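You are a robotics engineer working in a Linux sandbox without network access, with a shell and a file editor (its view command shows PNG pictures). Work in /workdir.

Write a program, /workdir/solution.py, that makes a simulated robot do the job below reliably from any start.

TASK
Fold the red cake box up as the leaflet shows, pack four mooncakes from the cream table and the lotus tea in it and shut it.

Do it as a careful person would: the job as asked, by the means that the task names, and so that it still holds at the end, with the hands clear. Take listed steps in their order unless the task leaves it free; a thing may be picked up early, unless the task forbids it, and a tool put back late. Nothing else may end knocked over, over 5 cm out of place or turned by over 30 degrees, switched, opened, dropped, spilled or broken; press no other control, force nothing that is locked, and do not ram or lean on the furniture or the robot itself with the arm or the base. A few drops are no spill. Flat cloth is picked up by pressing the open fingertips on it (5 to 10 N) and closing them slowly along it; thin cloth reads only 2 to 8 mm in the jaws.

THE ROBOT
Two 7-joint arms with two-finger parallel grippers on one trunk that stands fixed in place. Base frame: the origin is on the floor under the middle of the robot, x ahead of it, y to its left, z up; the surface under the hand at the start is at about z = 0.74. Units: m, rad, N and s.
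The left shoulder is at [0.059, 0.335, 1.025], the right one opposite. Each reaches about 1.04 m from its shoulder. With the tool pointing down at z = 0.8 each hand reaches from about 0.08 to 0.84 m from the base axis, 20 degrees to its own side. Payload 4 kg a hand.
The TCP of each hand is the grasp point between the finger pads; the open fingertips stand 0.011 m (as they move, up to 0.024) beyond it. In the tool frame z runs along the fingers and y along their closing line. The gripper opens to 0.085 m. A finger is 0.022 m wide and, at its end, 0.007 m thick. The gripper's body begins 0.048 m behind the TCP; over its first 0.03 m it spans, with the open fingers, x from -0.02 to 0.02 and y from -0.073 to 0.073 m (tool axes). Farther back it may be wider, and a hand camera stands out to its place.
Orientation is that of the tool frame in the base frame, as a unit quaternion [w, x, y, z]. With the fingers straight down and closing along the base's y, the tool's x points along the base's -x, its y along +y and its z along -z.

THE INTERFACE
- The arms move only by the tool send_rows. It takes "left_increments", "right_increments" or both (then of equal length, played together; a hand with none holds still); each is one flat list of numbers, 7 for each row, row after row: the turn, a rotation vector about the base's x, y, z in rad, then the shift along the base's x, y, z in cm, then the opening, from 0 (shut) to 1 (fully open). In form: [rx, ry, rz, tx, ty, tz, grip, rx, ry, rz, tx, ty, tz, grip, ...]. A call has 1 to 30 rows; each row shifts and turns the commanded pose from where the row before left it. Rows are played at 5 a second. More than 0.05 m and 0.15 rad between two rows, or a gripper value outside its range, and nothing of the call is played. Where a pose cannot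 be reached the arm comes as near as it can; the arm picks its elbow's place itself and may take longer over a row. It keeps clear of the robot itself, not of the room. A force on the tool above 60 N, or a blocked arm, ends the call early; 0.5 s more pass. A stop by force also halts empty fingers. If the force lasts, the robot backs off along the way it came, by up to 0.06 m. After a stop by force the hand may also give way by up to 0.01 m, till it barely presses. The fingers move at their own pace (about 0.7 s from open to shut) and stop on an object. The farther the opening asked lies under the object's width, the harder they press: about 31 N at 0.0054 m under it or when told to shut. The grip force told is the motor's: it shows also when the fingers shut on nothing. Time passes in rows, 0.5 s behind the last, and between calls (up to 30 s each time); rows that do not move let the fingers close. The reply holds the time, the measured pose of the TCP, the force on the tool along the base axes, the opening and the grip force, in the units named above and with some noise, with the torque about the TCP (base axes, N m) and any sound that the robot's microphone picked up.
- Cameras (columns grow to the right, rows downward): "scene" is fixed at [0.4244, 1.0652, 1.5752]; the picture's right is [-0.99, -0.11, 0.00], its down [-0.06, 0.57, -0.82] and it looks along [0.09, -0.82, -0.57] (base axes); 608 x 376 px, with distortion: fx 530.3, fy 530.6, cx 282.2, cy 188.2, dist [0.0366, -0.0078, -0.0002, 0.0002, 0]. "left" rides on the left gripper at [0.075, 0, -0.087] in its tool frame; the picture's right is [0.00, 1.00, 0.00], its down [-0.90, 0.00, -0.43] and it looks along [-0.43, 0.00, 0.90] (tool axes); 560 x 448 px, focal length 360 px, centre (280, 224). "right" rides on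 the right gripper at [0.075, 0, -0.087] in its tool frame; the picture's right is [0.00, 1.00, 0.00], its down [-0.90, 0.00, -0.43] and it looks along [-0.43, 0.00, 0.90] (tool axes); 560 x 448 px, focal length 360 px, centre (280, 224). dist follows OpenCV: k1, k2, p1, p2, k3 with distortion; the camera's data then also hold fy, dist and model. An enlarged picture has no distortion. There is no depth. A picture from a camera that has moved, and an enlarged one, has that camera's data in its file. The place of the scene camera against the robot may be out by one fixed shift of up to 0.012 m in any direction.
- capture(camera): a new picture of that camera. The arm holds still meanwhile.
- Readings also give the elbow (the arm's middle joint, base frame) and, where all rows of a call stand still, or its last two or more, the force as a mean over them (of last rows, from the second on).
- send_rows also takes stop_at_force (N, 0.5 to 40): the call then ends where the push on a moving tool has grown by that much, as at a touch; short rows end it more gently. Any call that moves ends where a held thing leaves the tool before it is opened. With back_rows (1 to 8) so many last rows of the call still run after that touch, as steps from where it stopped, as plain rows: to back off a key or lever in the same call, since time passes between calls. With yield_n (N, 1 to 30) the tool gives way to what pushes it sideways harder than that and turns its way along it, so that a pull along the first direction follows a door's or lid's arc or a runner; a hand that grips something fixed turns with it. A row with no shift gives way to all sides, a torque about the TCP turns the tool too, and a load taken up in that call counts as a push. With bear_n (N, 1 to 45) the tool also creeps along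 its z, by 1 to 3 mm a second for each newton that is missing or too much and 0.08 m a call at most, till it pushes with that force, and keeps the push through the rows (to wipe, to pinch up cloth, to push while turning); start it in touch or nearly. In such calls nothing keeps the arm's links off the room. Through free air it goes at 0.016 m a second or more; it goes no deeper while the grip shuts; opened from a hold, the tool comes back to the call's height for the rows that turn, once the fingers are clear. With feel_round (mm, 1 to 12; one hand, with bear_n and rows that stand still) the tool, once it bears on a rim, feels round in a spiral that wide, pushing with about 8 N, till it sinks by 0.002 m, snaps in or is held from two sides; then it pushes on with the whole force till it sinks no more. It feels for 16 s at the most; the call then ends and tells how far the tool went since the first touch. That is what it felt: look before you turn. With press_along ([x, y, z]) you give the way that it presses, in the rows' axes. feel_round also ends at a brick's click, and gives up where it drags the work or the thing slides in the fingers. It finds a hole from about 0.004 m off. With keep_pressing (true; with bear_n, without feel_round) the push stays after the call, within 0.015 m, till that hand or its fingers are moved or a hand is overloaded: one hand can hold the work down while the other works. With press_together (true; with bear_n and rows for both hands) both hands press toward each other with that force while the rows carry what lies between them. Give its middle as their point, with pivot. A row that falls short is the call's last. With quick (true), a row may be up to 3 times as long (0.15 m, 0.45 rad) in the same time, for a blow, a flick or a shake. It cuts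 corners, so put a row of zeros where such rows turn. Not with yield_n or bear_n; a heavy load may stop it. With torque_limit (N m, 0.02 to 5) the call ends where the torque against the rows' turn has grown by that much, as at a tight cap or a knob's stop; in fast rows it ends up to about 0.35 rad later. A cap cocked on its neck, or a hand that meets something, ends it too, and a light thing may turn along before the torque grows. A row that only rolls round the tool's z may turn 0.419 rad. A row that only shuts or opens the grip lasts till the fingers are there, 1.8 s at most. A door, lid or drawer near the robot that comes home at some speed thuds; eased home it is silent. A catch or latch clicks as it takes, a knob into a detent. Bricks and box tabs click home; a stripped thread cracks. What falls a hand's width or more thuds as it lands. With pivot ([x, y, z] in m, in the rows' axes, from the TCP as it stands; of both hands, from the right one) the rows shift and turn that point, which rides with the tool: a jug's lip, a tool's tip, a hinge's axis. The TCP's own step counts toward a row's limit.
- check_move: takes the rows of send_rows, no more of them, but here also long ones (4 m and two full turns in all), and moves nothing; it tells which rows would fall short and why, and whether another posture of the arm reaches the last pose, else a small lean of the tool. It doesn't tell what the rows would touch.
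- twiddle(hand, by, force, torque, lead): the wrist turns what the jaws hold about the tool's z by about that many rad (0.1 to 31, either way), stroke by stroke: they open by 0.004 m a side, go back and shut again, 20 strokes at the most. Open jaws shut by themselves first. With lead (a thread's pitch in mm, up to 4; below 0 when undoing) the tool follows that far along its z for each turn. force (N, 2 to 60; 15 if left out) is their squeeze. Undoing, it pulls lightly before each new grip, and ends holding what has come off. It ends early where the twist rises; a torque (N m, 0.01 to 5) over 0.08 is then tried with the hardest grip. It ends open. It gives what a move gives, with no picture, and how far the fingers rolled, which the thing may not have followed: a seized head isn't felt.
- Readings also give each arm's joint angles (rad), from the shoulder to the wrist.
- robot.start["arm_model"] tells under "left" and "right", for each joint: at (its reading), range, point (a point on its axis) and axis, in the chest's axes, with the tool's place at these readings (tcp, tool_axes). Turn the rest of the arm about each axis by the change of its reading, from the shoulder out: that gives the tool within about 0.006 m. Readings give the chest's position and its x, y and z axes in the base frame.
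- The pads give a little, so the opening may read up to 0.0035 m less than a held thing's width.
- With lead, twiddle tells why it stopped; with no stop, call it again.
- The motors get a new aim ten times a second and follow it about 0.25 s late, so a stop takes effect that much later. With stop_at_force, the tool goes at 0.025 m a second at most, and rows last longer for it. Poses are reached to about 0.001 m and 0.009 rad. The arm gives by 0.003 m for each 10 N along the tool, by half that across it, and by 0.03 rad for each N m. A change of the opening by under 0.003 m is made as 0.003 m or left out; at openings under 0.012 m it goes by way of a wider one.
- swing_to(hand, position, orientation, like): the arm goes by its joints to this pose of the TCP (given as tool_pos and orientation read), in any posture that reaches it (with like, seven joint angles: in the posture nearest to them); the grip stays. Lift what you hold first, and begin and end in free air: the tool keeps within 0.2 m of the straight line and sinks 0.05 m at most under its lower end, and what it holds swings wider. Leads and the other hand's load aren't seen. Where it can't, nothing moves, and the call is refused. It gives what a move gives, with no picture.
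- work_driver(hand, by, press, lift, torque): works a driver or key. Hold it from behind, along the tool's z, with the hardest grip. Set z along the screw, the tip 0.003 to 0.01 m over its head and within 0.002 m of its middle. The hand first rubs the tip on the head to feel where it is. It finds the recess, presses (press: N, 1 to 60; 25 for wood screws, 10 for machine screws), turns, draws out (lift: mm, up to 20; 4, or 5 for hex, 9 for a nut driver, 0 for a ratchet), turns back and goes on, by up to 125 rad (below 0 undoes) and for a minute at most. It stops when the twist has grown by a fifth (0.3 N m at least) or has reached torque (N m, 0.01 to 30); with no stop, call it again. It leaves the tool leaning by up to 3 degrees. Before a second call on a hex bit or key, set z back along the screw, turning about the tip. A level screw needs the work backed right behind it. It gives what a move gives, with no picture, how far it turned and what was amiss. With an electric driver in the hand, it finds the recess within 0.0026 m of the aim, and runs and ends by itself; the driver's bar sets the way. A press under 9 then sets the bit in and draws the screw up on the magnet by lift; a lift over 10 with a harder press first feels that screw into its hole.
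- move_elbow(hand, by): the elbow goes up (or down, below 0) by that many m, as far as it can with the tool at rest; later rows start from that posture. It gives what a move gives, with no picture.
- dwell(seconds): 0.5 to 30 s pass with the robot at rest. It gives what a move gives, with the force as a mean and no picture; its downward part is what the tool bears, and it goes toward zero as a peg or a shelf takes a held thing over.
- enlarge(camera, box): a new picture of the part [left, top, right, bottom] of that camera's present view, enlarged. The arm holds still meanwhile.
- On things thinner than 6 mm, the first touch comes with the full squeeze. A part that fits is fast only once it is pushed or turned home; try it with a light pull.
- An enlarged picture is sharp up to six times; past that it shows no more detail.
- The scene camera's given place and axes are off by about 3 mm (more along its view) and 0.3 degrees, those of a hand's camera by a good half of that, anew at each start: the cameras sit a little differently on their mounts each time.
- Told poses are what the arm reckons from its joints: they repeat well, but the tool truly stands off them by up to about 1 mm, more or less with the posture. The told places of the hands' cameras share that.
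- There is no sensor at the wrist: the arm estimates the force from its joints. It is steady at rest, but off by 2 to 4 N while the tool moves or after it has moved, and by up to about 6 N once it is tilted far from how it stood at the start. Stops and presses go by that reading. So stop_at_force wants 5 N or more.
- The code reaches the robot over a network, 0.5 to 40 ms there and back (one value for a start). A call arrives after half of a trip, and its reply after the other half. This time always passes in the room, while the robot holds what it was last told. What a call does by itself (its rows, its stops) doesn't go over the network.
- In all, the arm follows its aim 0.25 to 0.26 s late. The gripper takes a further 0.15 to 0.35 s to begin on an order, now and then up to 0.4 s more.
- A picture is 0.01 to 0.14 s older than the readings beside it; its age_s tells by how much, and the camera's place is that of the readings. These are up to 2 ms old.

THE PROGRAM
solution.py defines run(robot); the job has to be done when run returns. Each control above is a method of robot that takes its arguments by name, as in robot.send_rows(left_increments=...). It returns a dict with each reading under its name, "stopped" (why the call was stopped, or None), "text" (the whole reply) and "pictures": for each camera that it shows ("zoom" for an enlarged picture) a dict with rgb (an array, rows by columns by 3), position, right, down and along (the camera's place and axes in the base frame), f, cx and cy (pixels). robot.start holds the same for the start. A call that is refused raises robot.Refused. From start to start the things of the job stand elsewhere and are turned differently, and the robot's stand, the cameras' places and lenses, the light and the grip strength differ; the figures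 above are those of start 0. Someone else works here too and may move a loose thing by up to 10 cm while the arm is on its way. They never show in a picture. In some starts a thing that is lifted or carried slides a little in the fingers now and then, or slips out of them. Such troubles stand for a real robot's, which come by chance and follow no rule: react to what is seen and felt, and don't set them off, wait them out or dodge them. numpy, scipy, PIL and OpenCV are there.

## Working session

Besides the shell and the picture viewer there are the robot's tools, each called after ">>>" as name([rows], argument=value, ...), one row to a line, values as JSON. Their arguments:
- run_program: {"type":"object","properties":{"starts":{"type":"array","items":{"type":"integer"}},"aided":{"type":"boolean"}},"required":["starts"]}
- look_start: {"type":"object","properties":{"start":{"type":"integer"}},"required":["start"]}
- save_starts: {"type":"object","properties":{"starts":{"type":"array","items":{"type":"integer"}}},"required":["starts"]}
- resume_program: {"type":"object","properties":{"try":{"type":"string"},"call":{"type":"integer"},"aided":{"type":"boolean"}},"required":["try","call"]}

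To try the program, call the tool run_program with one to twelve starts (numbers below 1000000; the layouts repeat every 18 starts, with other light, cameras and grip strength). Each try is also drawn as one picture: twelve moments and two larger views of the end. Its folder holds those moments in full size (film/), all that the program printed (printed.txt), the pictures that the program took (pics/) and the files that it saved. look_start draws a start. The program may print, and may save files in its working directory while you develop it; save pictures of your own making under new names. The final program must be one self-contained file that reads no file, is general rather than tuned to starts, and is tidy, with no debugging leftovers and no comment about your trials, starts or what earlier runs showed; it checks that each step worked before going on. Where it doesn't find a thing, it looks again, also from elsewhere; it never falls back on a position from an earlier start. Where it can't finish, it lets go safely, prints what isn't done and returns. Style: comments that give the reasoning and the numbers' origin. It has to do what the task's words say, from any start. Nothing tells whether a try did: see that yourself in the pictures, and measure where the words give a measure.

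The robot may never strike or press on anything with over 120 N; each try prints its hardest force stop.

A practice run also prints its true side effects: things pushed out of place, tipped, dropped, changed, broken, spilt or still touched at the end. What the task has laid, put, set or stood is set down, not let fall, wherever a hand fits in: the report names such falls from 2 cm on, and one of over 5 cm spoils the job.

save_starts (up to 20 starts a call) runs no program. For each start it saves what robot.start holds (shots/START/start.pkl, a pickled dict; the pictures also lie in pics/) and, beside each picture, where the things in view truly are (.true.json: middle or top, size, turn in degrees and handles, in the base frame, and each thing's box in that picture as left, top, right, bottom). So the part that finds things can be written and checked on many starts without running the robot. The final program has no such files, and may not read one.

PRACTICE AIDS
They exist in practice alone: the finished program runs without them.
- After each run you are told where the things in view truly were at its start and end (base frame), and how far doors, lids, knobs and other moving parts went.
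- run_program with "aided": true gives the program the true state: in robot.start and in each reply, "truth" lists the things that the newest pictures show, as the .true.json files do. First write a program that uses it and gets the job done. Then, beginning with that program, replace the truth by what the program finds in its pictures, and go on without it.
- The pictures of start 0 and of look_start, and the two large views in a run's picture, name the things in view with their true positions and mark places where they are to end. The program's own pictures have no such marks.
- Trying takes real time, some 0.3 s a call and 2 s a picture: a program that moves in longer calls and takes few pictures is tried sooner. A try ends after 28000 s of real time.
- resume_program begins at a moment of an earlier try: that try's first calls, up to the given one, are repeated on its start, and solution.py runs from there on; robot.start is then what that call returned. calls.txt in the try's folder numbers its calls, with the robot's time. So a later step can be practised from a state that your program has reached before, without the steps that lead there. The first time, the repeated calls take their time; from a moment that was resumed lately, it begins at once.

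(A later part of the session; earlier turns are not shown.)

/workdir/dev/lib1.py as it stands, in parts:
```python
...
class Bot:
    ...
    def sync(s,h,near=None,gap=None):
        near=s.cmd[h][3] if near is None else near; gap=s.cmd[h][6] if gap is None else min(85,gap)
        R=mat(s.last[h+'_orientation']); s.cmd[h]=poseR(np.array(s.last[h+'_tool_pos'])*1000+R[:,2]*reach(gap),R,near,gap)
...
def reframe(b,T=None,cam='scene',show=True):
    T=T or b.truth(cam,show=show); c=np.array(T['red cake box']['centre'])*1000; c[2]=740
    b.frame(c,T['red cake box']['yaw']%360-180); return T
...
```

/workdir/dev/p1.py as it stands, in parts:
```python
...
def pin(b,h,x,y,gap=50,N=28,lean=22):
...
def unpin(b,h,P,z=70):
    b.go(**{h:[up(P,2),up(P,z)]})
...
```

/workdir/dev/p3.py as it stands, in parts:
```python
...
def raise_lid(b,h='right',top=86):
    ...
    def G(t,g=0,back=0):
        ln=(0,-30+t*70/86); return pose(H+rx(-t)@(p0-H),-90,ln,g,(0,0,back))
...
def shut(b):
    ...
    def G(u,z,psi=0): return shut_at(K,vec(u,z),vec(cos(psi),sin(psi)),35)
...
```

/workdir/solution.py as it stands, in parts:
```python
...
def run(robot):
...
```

```bash
cd /workdir && ls && ls dev runs | head -100 && cat dev/lib1.py dev/crease.py
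```

```text
dev
pics
runs
shots
solution.py
start0
tools
view
dev:
crease.py
e1.py
e2.py
e3.py
e4.py
kin.py
lib0.py
lib1.py
p1.py
p2.py
p3.py
s1.py
s2.py
s3.py
s4.py
s5.py
s6.py
s7.py
s8.py

runs:
002_start14
003_start17
004_start17
005_start17
006_start17
007_start17
008_start17
009_start17
010_start17
011_start17
012_start17
013_start0
014_start0
015_start0
016_start17
017_start17
018_start17
019_start11
020_start11
021_start11
022_start11
023_start11
024_start11
025_start11
026_start11
027_start11
028_start11
029_start11
030_start11
031_start11
032_start11
033_start11
034_start11
035_start11
036_start11
import numpy as np, builtins, re
from collections import namedtuple
from scipy.spatial.transform import Rotation as Rot
_log=open('log.txt','w')
def print(*a): builtins.print(*a,file=_log,flush=True)
np.set_printoptions(precision=1,suppress=True,linewidth=200)
HANDS=('left','right')
def sin(d): return np.sin(np.radians(d))
def cos(d): return np.cos(np.radians(d))
def turn(axis,d): return Rot.from_rotvec(np.radians(d)*np.array(axis,float)).as_matrix()
def rx(d): return turn([1,0,0],d)
def ry(d): return turn([0,1,0],d)
def rz(d): return turn([0,0,1],d)
def vec(*a): return np.array(a,float)
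DOWN=np.diag([-1.,1,-1]); EZ=vec(0,0,1)
def mat(q): return Rot.from_quat([q[1],q[2],q[3],q[0]]).as_matrix()
def reach(gap): return 11+np.sqrt(57.5**2-(37-(85-gap)/2)**2)-44
def tool(yaw,lean): return turn([-lean[1],lean[0],0],1)@rz(yaw)@DOWN
def untool(R,near):
    up=-R[:,2]; s=np.hypot(up[0],up[1]); lean=up[:2]/max(s,1e-9)*np.degrees(np.arctan2(s,up[2]))
    M=tool(0,lean)@DOWN; M=M.T@R@DOWN; yaw=np.degrees(np.arctan2(M[1,0],M[0,0]))
    return near+(yaw-near+180)%360-180,lean
def pose(p,yaw=0,lean=(0,0),gap=0,at=(0,0,0)):
    """7-vector: tip centre, yaw, lean x, lean y, gap; `at` is the tool point that is put at p"""
    return np.r_[np.array(p,float)-tool(yaw,lean)@np.array(at,float),yaw,lean[0],lean[1],gap]
def poseR(p,R,near,gap=0,at=(0,0,0)):
    yaw,lean=untool(R,near); return pose(p,yaw,lean,gap,at)
MID={'left':125,'right':-125}
class Bot:
    def __init__(s,robot):
        s.r=robot; s.last=robot.start; s.cmd={}; s.frame([0,0,0],0); s.heard=[]
        for h in HANDS: s.sync(h,MID[h],max(0,s.last[h+'_finger_gap']*1000))
    def sync(s,h,near=None,gap=None):
        near=s.cmd[h][3] if near is None else near; gap=s.cmd[h][6] if gap is None else min(85,gap)
        R=mat(s.last[h+'_orientation']); s.cmd[h]=poseR(np.array(s.last[h+'_tool_pos'])*1000+R[:,2]*reach(gap),R,near,gap)
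    def frame(s,o,yaw): s.o=np.array(o,float); s.B=rz(yaw); s.yaw=yaw
    def world(s,P): return np.r_[s.o+s.B@P[:3],P[3]+s.yaw,s.B[:2,:2]@P[4:6],P[6]]
    def local(s,P): return np.r_[s.B.T@(P[:3]-s.o),P[3]-s.yaw,s.B[:2,:2].T@P[4:6],P[6]]
    def now(s,h): return s.local(s.cmd[h])
    def truth(s,cam='scene',show=True):
        T={}
        for c in cam.split():
            for t in s.r.capture(camera=c)['truth']: T[t['name'].replace('red cake box ','')]=t
        if show:
            b=T.get('red cake box')
            print('  T %.1f'%s.last['clock'],' '.join('%s=%.1f'%(''.join(w[0] for w in k.split()),t['now']) for k,t in sorted(T.items()) if 'now' in t and abs(t['now'])>.5), b and '| %s %.0f %d'%(s.B.T@(np.array(b['centre'])*1000-s.o),b['yaw']%360-180-s.yaw,b['tilt']))
        return T
    def tip(s,h,at=(0,0,0)):
        R=mat(s.last[h+'_orientation']); p=np.array(s.last[h+'_tool_pos'])*1000+R[:,2]*reach(s.last[h+'_finger_gap']*1000)+R@np.array(at,float)
        return s.B.T@(p-s.o)
    def force(s,h): return s.B.T@np.array(s.last[h+'_force'])
    def say(s,t='',hs=HANDS):
        print('%-9s t=%.1f'%(t,s.last['clock']),*['%s %s F%s g%.1f/%.0f'%(h[0],s.tip(h),s.force(h),s.last[h+'_finger_gap']*1000,s.last[h+'_finger_force']) for h in ([hs] if isinstance(hs,str) else hs)])
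    def note(s):
        x=[l for l in s.last['text'].split('\n') if l.strip() and not l.startswith(('left_','right_','chest','clock')) and 'joints allow' not in l and 'stops so far' not in l]
        if x or s.last['stopped']: print('   !! t=%.1f'%s.last['clock'],x or s.last['stopped'])
    @staticmethod
    def tcp(P):
        R=tool(P[3],P[4:6]); return P[:3]-R[:,2]*reach(P[6]),R
    def go(s,left=None,right=None,step=35,deg=7.5,carry=False,**kw):
        W={h:[s.cmd[h]]+[s.world(P) for P in w] for h,w in(('left',left),('right',right)) if w is not None}
        def rows_of(W):
            n=max(len(w) for w in W.values())
            for w in W.values(): w+=[w[-1]]*(n-len(w))
            rows={h:[] for h in W}
            for k in range(1,n):
                m=1
                for w in W.values():
                    d=w[k]-w[k-1]; a=np.hypot(d[4],d[5]); m=max(m,np.linalg.norm(d[:3])/step,(abs(d[3])+a)/deg)
                m=int(np.ceil(m-1e-6))
                for h,w in W.items(): rows[h]+=[w[k-1]+(w[k]-w[k-1])*j/m for j in range(1,m+1)]
            return rows
        rows=rows_of(W)
        while True:
            n=len(next(iter(rows.values())))
            if n==0: return True
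            size=int(np.ceil(n/np.ceil(n/30))); args={}
            for h,w in rows.items():
                flat=[]; p0,R0=s.tcp(s.cmd[h])
                for P in w[:size]:
                    p,R=s.tcp(P); flat+=[*Rot.from_matrix(R@R0.T).as_rotvec(),*(p-p0)/10,min(1,max(0,P[6]/85))]; p0,R0=p,R
                args[h+'_increments']=[float(v) for v in flat]; s.cmd[h]=P
            s.last=s.r.send_rows(**args,**kw); s.note(); why=s.last['stopped']
            if why and 'held thing left' in why and not carry:
                k=int(re.search(r'row (\d+)',why)[1])
                for h in rows: s.sync(h,rows[h][k-1][3],rows[h][k-1][6])
                rows=rows_of({h:[s.cmd[h]]+w[k-1:] for h,w in rows.items()})
            elif why or 'out of reach' in s.last['text']:
                for h in W: s.sync(h)
                if not carry: raise RuntimeError('stopped')
                return False
            else: rows={h:w[size:] for h,w in rows.items()}
    def over(s,left=None,right=None,z=110):
        """up, across, and down to the poses"""
        W={}
        for h,P in(('left',left),('right',right)):
            if P is None: continue
            A=s.now(h); A[2]=max(A[2],z); C=P.copy(); C[2]=max(C[2],z); W[h]=[A,C,P]
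        s.go(**W)
        for h,w in W.items():
            e=np.linalg.norm(s.tip(h)-w[-1][:3])
            if e>3: print('   off by %.1f'%e,h); s.sync(h); s.go(**{h:[w[-1]]})
    def dwell(s,t): s.last=s.r.dwell(seconds=t); s.note()
def reframe(b,T=None,cam='scene',show=True):
    T=T or b.truth(cam,show=show); c=np.array(T['red cake box']['centre'])*1000; c[2]=740
    b.frame(c,T['red cake box']['yaw']%360-180); return T
def up(P,z): P=P.copy(); P[2]+=z; return P
def shift(P,*d): P=P.copy(); P[:len(d)]+=d; return P
OTHER={'left':'right','right':'left'}
class Crease:
    """poses in the plane across a crease: u outward from the hinge, z up, a = lean outward"""
    def __init__(s,hinge,u,yaw): s.H=vec(*hinge,0); s.u=vec(*u,0); s.yaw=yaw
    def at(s,u,z,a,g,side=0,back=0):
        # point given is `side` along the closing line (outward) and `back` up the finger from the tip centre
        c=vec(cos(a),-sin(a)); f=vec(sin(a),cos(a)); p=vec(u,z)-side*c-back*f
        return pose(s.H+s.u*p[0]+EZ*p[1],s.yaw,s.u[:2]*a,g)
def tips(b,h,C,t):
    g=b.last[h+'_finger_gap']*1000; out=[]
    for k in(-1,1):
        p=b.tip(h,(0,k*(g/2+3.5),-3.5))-C.H; out.append((p@C.u,p[2]-3.5))
    out.sort(); F=b.force(h); tq=b.B.T@np.array(b.last[h+'_wrist_torque'])
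    print('%-8s in(%.1f %.1f) out(%.1f %.1f) g%.1f/%.0f Fu%.1f Fz%.1f tq%.2f'%(t,out[0][0]+3.5,out[0][1],out[1][0]-3.5,out[1][1],g,b.last[h+'_finger_force'],F@C.u,F[2],tq@np.cross(C.u,EZ)))
```

```bash
cd /workdir && cat dev/p1.py dev/p2.py dev/p3.py dev/s5.py dev/s7.py dev/s8.py
```

```text
OUT={'left':270,'right':-270}; SY={'left':1,'right':-1}
def pin(b,h,x,y,gap=50,N=28,lean=22):
    ln=(0,SY[h]*lean); R=tool(OUT[h],ln)
    low=(np.sign(-R[2,0])*11,0,0)
    P=pose([x,y,3],OUT[h],ln,gap,low)
    b.over(**{h:up(P,8)},z=75); f0=b.force(h)
    b.go(**{h:[P,up(P,-9)]},step=4)
    Q=up(P,-9)
    for k in range(3):
        e=vec(0,0,N)-(b.force(h)-f0)
        if np.abs(e).max()<3: break
        Q[:3]-=np.clip(e*vec(.4,.4,.65),-10,10); b.go(**{h:[Q.copy()]},step=5)
    b.say('pin %s'%(Q-P)[:3],h); return P
def unpin(b,h,P,z=70):
    b.go(**{h:[up(P,2),up(P,z)]})
def catch(b,h,C,L,g=34,a=8,H=7,z0=0):
    """outer pad on the table, pushed against the card's edge; returns the overdrive (u,z)"""
    def P(u,z): return C.at(u,z,a,g,g/2)
    b.over(**{h:P(L+7,8+z0)},z=60); f0=b.force(h)
    b.go(**{h:[P(L+7,-2.5),P(L+6,-2.5),P(L-5,-2.5)]},step=4); u,z=L-5,-2.5
    for k in range(3):
        F=b.force(h)-f0; Fu,Fz=F@C.u,F[2]; tips(b,h,C,' %.0f %.0f'%(u-L,z))
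        if Fu-.4*Fz>H-2: break
        u-=3; z-=np.clip((4-Fz)*.5,-2,2)
        b.go(**{h:[P(u,z)]},step=3)
    return L-u,z
def break_side(b,sx,top=40,g=34,a=8):
    h='left'
    hold=pin(b,'right',sx*124,-30,gap=0,N=24,lean=20)
    C=Crease((sx*106.5,15),(-sx,0),OUT[h]); L=260 if sx>0 else 258
    d,z=catch(b,h,C,L)
    def P(r,th,z=0): return C.at(r*cos(th),r*sin(th)+z,a,g,g/2)
    b.go(**{h:[P(L-d,th,np.interp(th,[0,3],[z,1])) for th in (1,2,4,7,10,*np.linspace(13,top,8))]},step=14); tips(b,h,C,'top'); b.truth('scene')
    b.dwell(2)
    b.go(**{h:[P(L-d,th,1) for th in np.linspace(top-4,25,4)]},step=18)
    b.go(right=[up(hold,z) for z in (-6,1,4,8,12,20,70)],left=[P(L-d,22),P(L-d,18),P(L-d,13),P(L-3,8),P(L,4),P(L+10,3),P(L+10,3,50)],step=14)
def side(b,h,sx,th0,y=20,top=142,L=47,g=34,a=8,hold=8):
    C=Crease((sx*106.5,y),(sx,0),OUT[h])
    def P(r,th,z=0,a=a): return C.at(r*cos(th)+1.5*sin(th),r*sin(th)+1.5-1.5*cos(th)+z,a,g,g/2)
    b.over(**{h:P(L+7,0,20)},z=60)
    b.go(**{h:[P(L+7,0,2),P(L-9,0,2)]},step=5); tips(b,h,C,'edge')
    b.go(**{h:[P(np.interp(th,[0,20,45],[L-9,L-13,L-15]),th,2) for th in range(5,46,5)]+[P(L-13,th,0,a*min(1,(top-th)/60)) for th in np.linspace(50,top,18)]},step=6)
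    cmd=top; sg=np.sign(tool(C.yaw,(0,0))[:,1]@C.u)
    for k in range(4):
        p=b.tip(h,(0,sg*(b.last[h+'_finger_gap']*500+3.5),-3.5))-C.H-EZ*1.5; r=np.hypot(p@C.u,p[2])
        th=np.degrees(np.arctan2(p[2],p@C.u)+np.arcsin(5/r)); tips(b,h,C,'%.0f>%.0f'%(cmd,th)); b.truth(h)
        if th>top-1.5: break
        cmd+=min(10,(top-th)*1.5+2); b.go(**{h:[P(L-13,cmd,0,0)]},step=3)
    b.dwell(hold); b.truth(h)
    b.go(**{h:[P(L-11,th,0,0) for th in (135,120,105,90,80)]+[P(L-8,72,0,0),P(L-8,72,40,0)]},step=15)
def ear(b,h,sx,sy,top=158,th=88,a0=-12):
    z=22
    hinge=vec(sx*(106.5+cos(th)*25),sy*83,z)
    def P(a,r=40):
        d=vec(-sx*sin(a),sy*cos(a),0); n=vec(sx*cos(a),sy*sin(a),0)   # along the ear, and its outer normal
        return pose(hinge+d*r+n*(abs(n[0])*13+abs(n[1])*11+1.5),OUT[h],(0,0))
    b.over(**{h:P(a0-20)},z=70)
    b.go(**{h:[P(a) for a in np.linspace(a0-3,top,18)]},step=10); b.say('ear'); b.truth(h)
    b.dwell(5)
    b.go(**{h:[P(a) for a in (top-15,top-30,top-45,top-60)]+[up(P(top-60),55)]},step=15)
def break_front(b,top=41,th=82):
    hold=pin(b,'left',-35,86.5+16,gap=0,N=24,lean=20)
    R0=rx(33)@ry(-(90-th))@tool(-270,(0,0)); p0=vec(-106.5-24*cos(th),-50,1.5+24*sin(th)); H=vec(0,86.5,1.5)
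    def G(psi,g=0,back=0):
        Q=rx(-psi); R=Q@R0; return poseR(H+Q@(p0-H)-R[:,2]*back,R,-270,g)
    b.over(right=G(0,30,30),z=70); b.go(right=[G(0,30),G(0,0),G(0,0),G(0,0)],step=15); b.say('grip','right')
    b.go(right=[G(p) for p in np.linspace(0,top,12)[1:]],step=14); b.say('tilt'); b.truth('scene right')
    b.dwell(3)
    b.go(right=[G(p) for p in np.linspace(top,22,5)[1:]],step=14)
    b.go(left=[up(hold,z) for z in (0,6,40)],step=10)
    b.go(right=[G(p) for p in (17,11,5,0,0)],left=[up(hold,z) for z in (50,70)],step=14)
    b.go(right=[G(0,30),G(0,30),G(0,30,70)]); b.truth('scene left')
def shut_at(C,p,n,a):
    """shut gripper, leaning a, touching the plane through p with normal n (toward the gripper)"""
    c=vec(cos(a),-sin(a)); f=vec(sin(a),cos(a)); m=vec(n@c,n@f)
    pts=[vec(s*3.5,3.5)-3.5*m for s in(-1,1)]+[vec(s*13,8) for s in(-1,1)]
    q=min(pts,key=lambda q:q@m)
    return C.at(p[0],p[1],a,0,q[0],q[1])
def front_up(b,th0,h='left',L=100):
    C=Crease((0,86.5),(0,1),180); a=25
    def W(th,r,out=0,a=a):
        n=vec(sin(th),-cos(th)); return shut_at(C,vec(r*cos(th),1.5+r*sin(th))+n*(1.5+out),n,a)
    deep=min(20,(L*sin(th0)-6)/cos(a))
    def E(th,out=0): return C.at((L-3)*cos(th)+out,1.5+(L-3)*sin(th),a,0,-13,deep)
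    b.over(**{h:up(E(th0,18),15)},z=60)
    b.go(**{h:[E(th0,14),E(th0)]+[E(th) for th in np.linspace(th0,65,9)[1:]]+[W(th,88,-2) for th in (72,80,88,95)]},step=10); tips(b,h,C,'up'); b.truth('scene left')
    def R(ph,r=34,over=5):
        c=vec(-6.8*sin(min(ph,90)),49.6+6.8*cos(min(ph,90))); d=vec(-sin(ph),cos(ph)); n=vec(cos(ph),sin(ph))
        return shut_at(C,c+d*r+n*(1.5-over)-vec(2,0),n,np.interp(ph,[0,90],[a,20]))
    b.go(**{h:[R(ph) for ph in (15,30,45,60,75,82)]},step=6); tips(b,h,C,'bent'); b.truth('scene left')
    b.dwell(5)
    b.go(**{h:[R(ph) for ph in (70,50)]+[shift(R(50),0,25,8),shift(R(50),0,55,15),shift(R(50),0,85,15)]},step=14); b.truth('scene left')
def roll(b,h='left',r=37):
    C=Crease((0,86.5),(0,1),180)
    d=lambda t:vec(cos(t),sin(t)); n=lambda t:vec(sin(t),-cos(t))
    def Q(A,S,over=3,g=None):
        p=vec(0,1.5)+48.1*d(A)+6.8*d(A+min(S-12,90))+r*d(A+S)+5*n(A+S)
        q=vec(0,1.5)+min(35,p[1]-1.5)*d(A)+5*n(A)
        a=np.degrees(np.arctan2(p[1]-q[1],q[0]-p[0])); w=np.linalg.norm(p-q)-7
        if a>55: a,w=55,48
        m=(p+vec(cos(a),-sin(a))*(w+7)/2)-over*vec(sin(a),cos(a))
        return C.at(m[0],m[1],a,w if g is None else g,0,3.5)
    b.go(**{h:[Q(35,40)]}); b.go(**{h:[Q(35,40)]*3}); tips(b,h,C,'ready')
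    for ws in (((50,45),(70,48),(84,52),(85,60),(86,70),(87,80),(88,90)),((89,100),(90,110),(90,120),(90,130),(90,140),(90,150))):
        b.go(**{h:[Q(*w) for w in ws]},step=5,deg=4); tips(b,h,C,'%d %d'%ws[-1]); b.truth('scene left')
    b.go(right=[up(b.now('right'),-11)],step=5); b.say('pin')
    for k in range(9):
        P=C.at(-8+4*k,10,0,0)
        b.go(**{h:[P]*3}); tips(b,h,C,'push%d'%k); b.say('','right'); T=b.truth('scene left')
        if T['inner wall']['now']+T['wall top']['now']>176 and T['wall top']['now']>84: break
    P=C.at(-3,14,0,30)
    b.go(**{h:[P,P,P,up(P,70)]}); b.truth('scene left')
def seat(b,h='left'):
    P=pose([0,82,52],180); b.over(**{h:up(P,6)},z=70)
    for d in (6,12,18,24):
        b.go(**{h:[up(P,-d)]},step=3); b.say('seat%d'%d,h); b.truth('scene left')
    b.go(**{h:[up(P,10)]}); b.truth('scene left')
def hold_front(b,h='left'):
    P=pose([0,83.2,8],180,gap=30); b.over(**{h:P},z=62); P[6]=0; b.go(**{h:[P,P,P]}); b.say('hold',h); return P
def let_go(b,h,P):
    P=P.copy(); P[6]=30; b.go(**{h:[P,P,P,up(P,65)]})
def bite(b,h,C,L,H):
    def P(u,z): return pose(C.H+C.u*(u+11)+EZ*z,C.yaw)
    b.over(**{h:P(L+7,8)},z=65); f0=b.force(h); u,z=L-.3*H,-2.5
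    b.go(**{h:[P(L+7,z),P(L+6,z),P(u,z)]},step=4)
    for k in range(4):
        F=b.force(h)-f0; p=b.tip(h)-C.H; print('  bite %.1f %.1f corner(%.1f %.1f) Fu%.1f Fz%.1f'%(L-u,z,p@C.u-11,p[2],F@C.u,F[2]))
        e=H-(F@C.u-.4*max(0,F[2]))
        if e<2: break
        u-=min(5,.6*e); z-=np.clip((3-F[2])*.4,-2,2); b.go(**{h:[P(u,z)]},step=3)
    return L-u,z
def fold(b,h,C,L,H=15,top=165,r=29,hold=8):
    def P(u,z): return pose(C.H+C.u*(u+11)+EZ*z,C.yaw)
    od,z=bite(b,h,C,L,H); b.say('',OTHER[h])
    def say(t):
        F=b.force(h); p=b.tip(h)-C.H; print('%-8s corner(%.1f %.1f) Fu%.1f Fz%.1f'%(t,p@C.u-11,p[2],F@C.u,F[2]))
    b.go(**{h:[P(L-od,z+5),P(L-od-1,z+10),P(L-od-2,z+15)]},step=5); say('lift'); b.truth('scene '+h)
    b.go(**{h:[P(L-od-6,17),P(L-od-12,21),P(5,25),P(-2,28)]},step=5); say('up'); b.truth('scene '+h)
    def A(th,o): return P(r*cos(th)+(1.5-o)*sin(th),1.5+r*sin(th)-(1.5-o)*cos(th))
    b.go(**{h:[A(th,5) for th in np.linspace(100,top,8)]},step=6); say('over'); b.truth('scene '+h)
    b.dwell(hold)
    b.go(**{h:[A(th,0) for th in np.linspace(top-15,top*.59-15,5)]+[up(A(top*.59-15,0),40)]},step=15); b.truth('scene '+h)
def lid_at(D,E,s,out=0):
    """corner of a vertical finger on the lid's outer face (u outward from the back crease, z)"""
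    t=D+E; return vec(48*cos(D),1.5+48*sin(D))+s*vec(cos(t),sin(t))+(1.5+out)*vec(sin(t),-cos(t))
def raise_lid(b,h='right',top=86):
    H=vec(0,-86.5,1.5); p0=vec(-100,-184.5,15.5)
    def G(t,g=0,back=0):
        ln=(0,-30+t*70/86); return pose(H+rx(-t)@(p0-H),-90,ln,g,(0,0,back))
    b.over(right=G(0,32,38),z=70); b.go(right=[G(0,32),G(0,0),G(0,0),G(0,0)],step=15); b.say('grip','right')
    for ts in ((10,20,30),(40,50,60),(70,80,top)):
        b.go(right=[G(t) for t in ts],step=10); b.say('t%d'%ts[-1],'right'); b.truth('scene left right')
    b.dwell(6)
    b.go(right=[G(t) for t in (75,65,55,48)],step=12); b.go(right=[G(48,32),G(48,32),G(48,32,45)]); b.truth('scene left right')
def shut(b):
    C=Crease((0,-86.5),(0,-1),-180); K=Crease((0,86.5),(0,1),180)
    d=lambda t:vec(cos(t),sin(t)); n=lambda t:vec(sin(t),-cos(t))
    def Q(D,t,out=0,press=2,g=70):
        q=vec(0,1.5)+41*d(D)+5*n(D); e=vec(0,1.5)+48*d(D)+(5-press)*n(t)
        w=(e-q)@d(t); p=e+d(t)*(-w+np.sqrt(w*w-(e-q)@(e-q)+(g+7)**2))
        a=np.degrees(np.arctan2(p[1]-q[1],q[0]-p[0])); m=(p+q)/2
        return C.at(m[0]+out,m[1],a,g,0,3.5)
    b.go(left=[pose([0,130,90],270),pose([0,130,90],180,(0,35))]); b.go(left=[shut_at(K,vec(8,38),vec(1,0),35),shut_at(K,vec(1,38),vec(1,0),35)])
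    P=b.now('right'); b.go(right=[pose([-190,P[1],P[2]],-90,gap=70),pose([-190,-330,P[2]],-120,gap=70),up(Q(45,115,150),60),Q(45,115,150),Q(45,115,100)]); b.truth('scene left right')
    for ws in (((45,115,30),(50,115)),((65,115),(80,115,-3)),((90,115,-7),),((90,125,-8),(90,135,-8)),((90,143,-8),(90,150,-7)),((90,155,-5),(90,160,-2))):
        b.go(right=[Q(*w) for w in ws],step=8,deg=4); tips(b,'right',C,'%d %d'%ws[-1][:2]); b.truth('scene left right')
    def G(u,z,psi=0): return shut_at(K,vec(u,z),vec(cos(psi),sin(psi)),35)
    b.go(left=[G(22,40),G(22,84)]); b.truth('scene left right')
    b.go(left=[G(0,84),G(-22,84)],step=6); tips(b,'left',K,'flap'); b.truth('scene left right')
    b.go(left=[G(-22,74),G(-20,66)],right=[Q(90,166,-2),Q(90,171,-2)],step=4); tips(b,'left',K,'flap'); tips(b,'right',C,''); b.truth('scene left right')
    b.go(left=[G(10,68),G(30,90)]); b.truth('scene left right')
    for t in (176,181,185):
        b.go(right=[Q(90,t,-2)],step=4); tips(b,'right',C,'%d'%t); b.truth('scene left right')
    b.dwell(6)
    b.go(right=[shift(Q(90,180),0,-6,8),shift(Q(90,180),0,-6,70)],step=10); b.truth('scene left right')
    b.dwell(20); b.truth('scene left right')
def run(robot):
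    b=Bot(robot); reframe(b)
    break_side(b,1); reframe(b,cam='scene left')
    break_side(b,-1); reframe(b,cam='scene left')
    P=pin(b,'right',0,-35,gap=40,lean=18,N=30)
    side(b,'left',1,13,top=143,hold=24); reframe(b,cam='scene left')
    side(b,'left',-1,13,top=149,hold=8); T=reframe(b,cam='scene left')
    ear(b,'left',-1,1,a0=-22); reframe(b,cam='scene left')
    ear(b,'left',1,1,a0=-15); unpin(b,'right',P); T=reframe(b,cam='scene left')
    break_front(b,th=T['right side']['now']); reframe(b,cam='scene left')
    P=pin(b,'right',0,-55,gap=40,lean=22,N=30); T=reframe(b,cam='scene left')
    front_up(b,T['front wall']['now']); roll(b)
    unpin(b,'right',P); b.truth('scene left right')
def run(robot):
    b=Bot(robot); b.sync('left',180,30); b.sync('right',-270,40); T=reframe(b,cam='scene left')
    b.go(right=[pose([0,-150,120],-270)])
    seat(b); reframe(b,cam='scene left'); P=hold_front(b)
    ear(b,'right',-1,-1,a0=-37); reframe(b,cam='scene right')
    ear(b,'right',1,-1,a0=-13); reframe(b,cam='scene right')
    let_go(b,'left',P); b.over(right=pose([165,-225,70],-180),z=70)
    P=pin(b,'left',-30,-200,gap=60,lean=22,N=38); reframe(b,cam='scene right')
    fold(b,'right',Crease((102,-220),(1,0),-180),40.5,od=14)
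    unpin(b,'left',P); b.go(right=[pose([0,-330,100],-90),pose([-165,-225,70],0)])
    P=pin(b,'left',30,-200,gap=60,lean=22,N=38); reframe(b,cam='scene right')
    fold(b,'right',Crease((-102,-220),(-1,0),0),40.5,od=19)
    unpin(b,'left',P); b.truth('scene left right')
def run(robot):
    b=Bot(robot); b.sync('left',270,60); b.sync('right',0,0); T=reframe(b,cam='scene left')
    b.go(right=[up(b.now('right'),30),pose([-100,-340,100],-130),pose([0,-350,80],-270)])
    P=pin(b,'left',0,-200,gap=60,lean=25,N=40); reframe(b,cam='scene right')
    fold(b,'right',Crease((0,-297.5),(0,-1),-270),40,H=17,top=116)
    unpin(b,'left',P); reframe(b,cam='scene left right')
    P=pin(b,'left',45,20,gap=40,lean=20,N=27); reframe(b,cam='scene right')
    raise_lid(b); unpin(b,'left',P); reframe(b,cam='scene left right')
    shut(b)
```

```bash
cd /workdir && tail -50 runs/036_start11/calls.txt | cut -c1-150; cat tools/log.sh; tools/log.sh 220 | tail -50; cat runs/034_start11/solution.py | tail -40
```

```text
253 367.1 s capture
254 371.4 s send_rows
255 376.5 s send_rows
256 377.8 s send_rows
257 380.0 s send_rows
258 381.9 s send_rows
259 383.6 s send_rows
260 385.0 s send_rows
261 385.0 s capture
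262 385.1 s capture
263 388.4 s send_rows
264 390.3 s send_rows
265 391.3 s send_rows
266 392.2 s send_rows
267 394.2 s send_rows
268 394.2 s capture
269 394.3 s capture
270 396.2 s send_rows
271 396.3 s capture
272 396.3 s capture
273 398.6 s send_rows
274 398.7 s capture
275 398.7 s capture
276 407.2 s dwell
277 409.4 s send_rows
278 409.4 s capture
279 409.4 s capture
280 410.6 s send_rows
281 411.5 s send_rows
282 411.5 s capture
283 411.6 s capture
284 411.6 s capture
285 414.2 s send_rows
286 416.2 s send_rows
287 417.6 s send_rows
288 418.4 s send_rows
289 419.1 s send_rows
290 419.1 s capture
291 419.1 s capture
292 425.8 s send_rows
293 428.6 s send_rows
294 430.3 s send_rows
295 430.3 s capture
296 430.4 s capture
297 430.4 s capture
298 432.1 s send_rows
299 432.2 s capture
300 432.2 s capture
301 432.2 s capture
302 433.2 s send_rows
#!/bin/bash
# usage: log.sh [width] [keys to hide, e.g. 'lfe|rfe']
d=$(ls -d /workdir/runs/* | tail -1); date +%T; echo $d; sed -E "s/ (${2:-zzz})=[-0-9.]*//g" $d/log.txt | cut -c1-${1:-170}; tail -5 $d/printed.txt 2>/dev/null
00:07:29
/workdir/runs/036_start11
  T 367.0 lbe=89.5 llw=101.8 ls=90.2 rbe=92.7 rlw=94.7 rs=91.6 wt=92.2 | [526.  53. 742.] 2 0
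pin [ -5.5   4.9 -33.1] t=385.0 l [   0.3 -211.3    6.5] F[-2.3  2.  35.1] g66.0/14
  T 385.0 iw=86.9 llw=101.8 rbe=92.7 rlw=94.7 rs=91.6 wt=92.2 | [-0. -1.  2.] 0 0
  bite 5.1 -2.5 corner(39.7 -0.3) Fu5.9 Fz6.7
  bite 10.1 -1.0 corner(39.7 -0.2) Fu11.6 Fz4.4
  bite 14.4 -0.5 corner(39.6 -0.1) Fu16.7 Fz3.1
          t=392.2 l [   0.1 -210.3    6.5] F[-0.1  2.3 36.5] g65.3/15
lift     corner(36.5 12.6) Fu16.2 Fz-1.2
  T 394.2 iw=86.9 llw=101.8 lf=18.7 rbe=92.7 rlw=94.7 rs=91.5 wt=92.2 | [1. 1. 2.] 0 0
up       corner(0.2 25.5) Fu4.0 Fz-0.7
  T 396.2 iw=86.9 llw=101.8 lf=88.7 rbe=92.7 rlw=94.7 rs=91.5 wt=92.2 | [1.1 2.  2. ] 0 0
over     corner(-12.7 24.7) Fu5.4 Fz0.1
  T 398.6 iw=86.9 llw=101.8 lf=117.4 rbe=92.7 rlw=94.7 rs=91.5 wt=92.2 | [1.1 2.  2. ] 0 0
  T 409.4 iw=86.9 llw=101.8 lf=69.4 rbe=92.7 rlw=94.7 rs=91.5 wt=92.2 | [1.1 2.  2. ] 0 0
   !! t=410.6 ['stopped in row 4 (left hand): the held thing left the tool; the commanded pose is now the measured one']
  T 411.5 iw=86.9 llw=101.8 lf=69.4 rbe=92.7 rlw=94.7 rs=91.5 wt=92.2 | [0.1 2.  2. ] 0 0
pin [ -4.    1.3 -19.8] t=419.1 l [45.9  8.5  5.3] F[ 0.1 -0.4 27.5] g43.2/7
  T 419.1 iw=86.9 llw=101.8 lf=69.4 rbe=92.7 rlw=94.7 rs=91.5 wt=92.2 | [ 1. -0.  1.] 0 0
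grip      t=428.6 r [-100.2 -184.1   13.8] F[-2.   0.4  0.5] g3.3/17
t30       t=430.3 r [-100.4 -165.5   60. ] F[-0.7 -3.9 -3. ] g3.3/17
  T 430.3 bw=29.9 fw=89.4 iw=86.9 lbe=89.5 llw=101.8 ls=90.1 l=-1.3 lf=69.4 rbe=92.7 rlw=90.2 wt=92.2 | [ 1. -0.  1.] 0 0
t60       t=432.1 r [-100.6 -125.1   91.6] F[-1.8 -3.6  0.5] g2.6/17
  T 432.1 bw=60.2 fw=89.4 iw=86.9 lbe=89.5 ls=90.1 l=-2.0 rbe=92.7 rlw=90.4 rs=91.5 wt=92.2 | [ 1. -0.  1.] 0 0
   !! t=433.2 ['right hand out of reach, approached as far as the arm can: row 2 (row 2: the arm would meet the other arm; short by 0.005 m and 0.035 rad)']
    ~~~~^^^^^^^^^^^^^^^^^^^^^^^^^^^^^^^^^^
  File "solution.py", line 90, in go
    if not carry: raise RuntimeError('stopped')
                  ^^^^^^^^^^^^^^^^^^^^^^^^^^^^^
RuntimeError: stopped
    W=[P(*(lid_at(t-12,12,163)-(6,np.interp(t,[40,70],[5,25])))) for t in (48,56,64,72,80,88,96,104)]
    b.go(**{h:W},step=16); b.say('lid'); b.truth('scene '+h); b.dwell(6)
    b.go(**{h:W[::-1][:6]+[shift(W[2],0,-50,20),shift(W[2],0,-50,60)]},step=30); b.truth('scene '+h)
def carry(b,h,name,p,yaw,ask,w,to,yaw2,via=()):
    P=pose([p[0],p[1],5],yaw,gap=w+22); b.over(**{h:P},z=70); Q=P.copy(); Q[6]=ask; b.go(**{h:[Q,Q,Q]}); b.say('grip',h)
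    E=pose([to[0],to[1],8],yaw2,gap=ask)
    ok=b.go(**{h:[up(Q,58)]+[pose([*v,63],yaw2,gap=ask) for v in via]+[up(E,55)]},carry=True,step=25); b.say('carry',h)
    ok=ok and b.go(**{h:[up(E,8),up(E,3),up(E,0)]},carry=True,step=15); b.say('down',h)
    E=E.copy(); E[6]=w+6; b.go(**{h:[E,E,up(E,62)]})
    print([np.round(b.B.T@(np.array(t['centre'])*1000-b.o)).tolist() for t in b.r.capture(camera=h)['truth'] if t['name']==name])
def shut(b,h='right'):
    C=Crease((0,-86.5),(0,-1),-270)
    def P(u,z): return pose(C.H+C.u*(u+11)+EZ*z,C.yaw)
    W=[P(*(lid_at(t-8,8,163)-(2,25))) for t in (45,56,64,72,80,88,96)]
    b.over(**{h:W[0]},z=240); b.go(**{h:W},step=20); b.truth('scene '+h)
    for Es in ((15,25,35),(42,50,58),(66,72,78),(84,90),(93,),(96,)):
        b.go(**{h:[P(*lid_at(90,E,135,-2)) for E in Es]},step=12); b.say('E%d'%Es[-1],h); b.truth('scene left right')
    b.dwell(8)
    for E in (88,80,60,30): b.go(**{h:[P(*lid_at(90,E,135,2))]},step=12); b.truth('scene left right')
def run(robot):
    b=Bot(robot); b.sync('left',270,60); b.sync('right',0,0); T=reframe(b,cam='scene left')
    b.go(right=[up(b.now('right'),30),pose([-100,-340,100],-130),pose([0,-350,80],-270)])
    P=pin(b,'left',0,-200,gap=60,lean=25,N=40); reframe(b,cam='scene right')
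    fold(b,'right',Crease((0,-297.5),(0,-1),-270),40,H=17,top=168)
    unpin(b,'left',P); reframe(b,cam='scene left right')
    P=pin(b,'left',0,-20,gap=60,lean=25,N=22); reframe(b,cam='scene right')
    raise_lid(b); unpin(b,'left',P); reframe(b,cam='scene left right')
    L=lambda x,y:b.B.T@(vec(x,y,740)-b.o)
    b.go(left=[pose([0,150,90],270)],right=[pose([0,-330,200],-180)])
    carry(b,'left','mooncake',L(399,297),270,46.5,52,(-53,34),270)
    carry(b,'left','mooncake',L(555,291),270,46.5,52,(53,34),270)
    b.go(left=[pose([0,300,100],270)],right=[pose([0,-450,200],-90)])
    carry(b,'right','mooncake',L(542,-404),-90,46.5,52,(-53,-38),-90,[(-200,-400),(-200,-38)])
    b.go(right=[pose([0,-38,240],-90,gap=70),pose([200,-38,240],-90,gap=70),pose([200,-380,200],-90,gap=70)])
    carry(b,'right','mooncake',L(724,-328),-90,46.5,52,(53,-38),-90,[(190,-300),(190,-38)])
    b.go(right=[pose([0,-38,240],-90,gap=70),pose([200,-38,240],-90,gap=70),pose([200,-480,200],-152,gap=70)])
    carry(b,'right','lotus tea',L(767,-446),-152-b.yaw,37,40,(0,-2),-180,[(190,-350),(190,-2)])
    b.go(right=[pose([0,0,260],-180),pose([0,-260,260],-270)]); reframe(b,cam='scene right')
    b.over(left=pose([0,88+5,12],180,(0,55)),z=40)
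    shut(b)
```

View /workdir/start0/pics/000_scene.png

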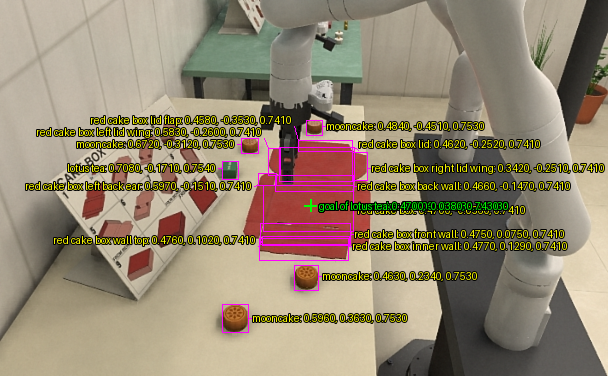

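```bash
cd /workdir && python3 - <<'E'
import re
s=open('dev/p3.py').read()
s=s.replace("""ln=(0,-30+t*70/86)""","""ln=(0,-30+t*55/86)""").replace("((10,20,30),(40,50,60),(70,80,top))","((10,20,30,40,50,60),(70,top))").replace("def raise_lid(b,h='right',top=86)","def raise_lid(b,h='right',top=78)").replace("(75,65,55,48)","(70,60,50,45)").replace("G(48,","G(45,")
open('dev/p3.py','w').write(s)
open('dev/s9.py','w').write('''def run(robot):
    b=Bot(robot); b.sync('left',270,60); b.sync('right',-270,0); T=reframe(b,cam='scene left')
    P=pin(b,'left',45,30,gap=40,lean=24,N=27); reframe(b,cam='scene right')
    raise_lid(b); unpin(b,'left',P); reframe(b,cam='scene left right')
    shut(b)
''')
E
cat dev/lib1.py dev/crease.py dev/p1.py dev/p2.py dev/p3.py dev/s9.py > solution.py
```

```text
(no output)
```

>>> resume_program(try="036_start11", call=284, aided=true)

```text
start 11: the program crashed; ended at 462 s after 38 calls; force stops 1, the hardest at 65 N; side effects: cake box flap is still touched; cake box front is still touched; picture: runs/037_start11/film.png
truly, at the start (base frame, m): red cake box middle [0.522, 0.049, 0.741], turned -177.0 degrees; mooncake middle [0.542, -0.404, 0.753], turned 138.0 degrees; red cake box inside top [0.522, 0.047, 0.743], turned -177.0 degrees; mooncake middle [0.399, 0.297, 0.753], turned -57.0 degrees; mooncake middle [0.724, -0.328, 0.753], turned -159.0 degrees; mooncake middle [0.555, 0.291, 0.753], turned -59.0 degrees; lotus tea middle [0.767, -0.446, 0.754], turned -152.0 degrees; red cake box front wall middle [0.516, 0.159, 0.741], turned to -0.0 degrees (shut 90.0, open 0.0); red cake box wall top middle [0.515, 0.187, 0.741], turned to -0.0 degrees (shut 90.0, open 0.0); red cake box inner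 wall middle [0.514, 0.213, 0.741], turned to -0.0 degrees (shut 90.0, open 0.0); red cake box left front ear middle [0.647, 0.168, 0.741], turned to -0.0 degrees (shut 90.0, open 0.0); red cake box left side middle [0.653, 0.055, 0.741], turned to 0.0 degrees (shut 90.0, open 0.0); red cake box right front ear middle [0.386, 0.154, 0.741], turned to -0.0 degrees (shut 90.0, open 0.0); red cake box right side middle [0.392, 0.042, 0.741], turned to 0.0 degrees (shut 90.0, open 0.0); red cake box back wall middle [0.528, -0.062, 0.741], turned to -0.0 degrees (shut 90.0, open 0.0); red cake box left back ear middle [0.658, -0.055, 0.741], turned to 0.0 degrees (shut 90.0, open 0.0)
truly, at the end (base frame, m): red cake box middle [0.538, 0.094, 0.756], turned -176.0 degrees; mooncake middle [0.542, -0.404, 0.753], turned 138.0 degrees; red cake box inside top [0.538, 0.092, 0.757], turned -176.0 degrees; mooncake middle [0.399, 0.297, 0.753], turned -57.0 degrees; mooncake middle [0.724, -0.328, 0.753], turned -159.0 degrees; mooncake middle [0.555, 0.291, 0.753], turned -59.0 degrees; lotus tea middle [0.767, -0.446, 0.754], turned -152.0 degrees; red cake box front wall middle [0.532, 0.175, 0.794], turned to 89.4 degrees (shut 90.0, open 0.0); red cake box inner wall middle [0.533, 0.168, 0.793], turned to 87.1 degrees (shut 90.0, open 0.0); red cake box lid middle [0.553, -0.112, 0.788], turned to -0.6 degrees (shut 90.0, open 0.0); red cake box wall top middle [0.533, 0.168, 0.817], turned to 92.1 degrees (shut 90.0, open 0.0); red cake box lid flap middle [0.558, -0.18, 0.834], turned to 93.2 degrees (shut 90.0, open 0.0); red cake box right lid wing middle [0.451, -0.116, 0.806], turned to 90.4 degrees (shut 90.0, open 0.0); red cake box left lid wing middle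 [0.651, -0.102, 0.806], turned to 101.8 degrees (shut 90.0, open 0.0); red cake box back wall middle [0.546, -0.014, 0.75], turned to 30.7 degrees (shut 90.0, open 0.0); red cake box right side middle [0.433, 0.082, 0.78], turned to 91.5 degrees (shut 90.0, open 0.0)
truly, parts that move: red cake box front wall turns from 90 (shut) to 0 (open) degrees: -0 at the start, -0 to 89.4 on the way, 89.4 at the end; red cake box wall top turns from 90 (shut) to 0 (open) degrees: -0 at the start, -0 to 92.2 on the way, 92.1 at the end; red cake box inner wall turns from 90 (shut) to 0 (open) degrees: -0 at the start, -0 to 87.1 on the way, 87.1 at the end; red cake box left front ear turns from 90 (shut) to 0 (open) degrees: -0 at the start, -0 to -0 on the way, -0 at the end; red cake box left side turns from 90 (shut) to 0 (open) degrees: 0 at the start, 0 to 90.2 on the way, 90.1 at the end; red cake box right front ear turns from 90 (shut) to 0 (open) degrees: -0 at the start, -0 to -0 on the way, -0 at the end; red cake box right side turns from 90 (shut) to 0 (open) degrees: 0 at the start, 0 to 91.6 on the way, 91.5 at the end; red cake box back wall turns from 90 (shut) to 0 (open) degrees: -0 at the start, -0 to 77.5 on the way, 30.7 at the end
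Traceback (most recent call last):
  File "solution.py", line 303, in run
    shut(b)
    ~~~~^^^
  File "solution.py", line 288, in shut
    b.go(right=[Q(*w) for w in ws],step=8,deg=4); tips(b,'right',C,'%d %d'%ws[-1][:2]); b.truth('scene left right')
    ~~~~^^^^^^^^^^^^^^^^^^^^^^^^^^^^^^^^^^^^^^^^
  File "solution.py", line 90, in go
    if not carry: raise RuntimeError('stopped')
                  ^^^^^^^^^^^^^^^^^^^^^^^^^^^^^
RuntimeError: stopped
```

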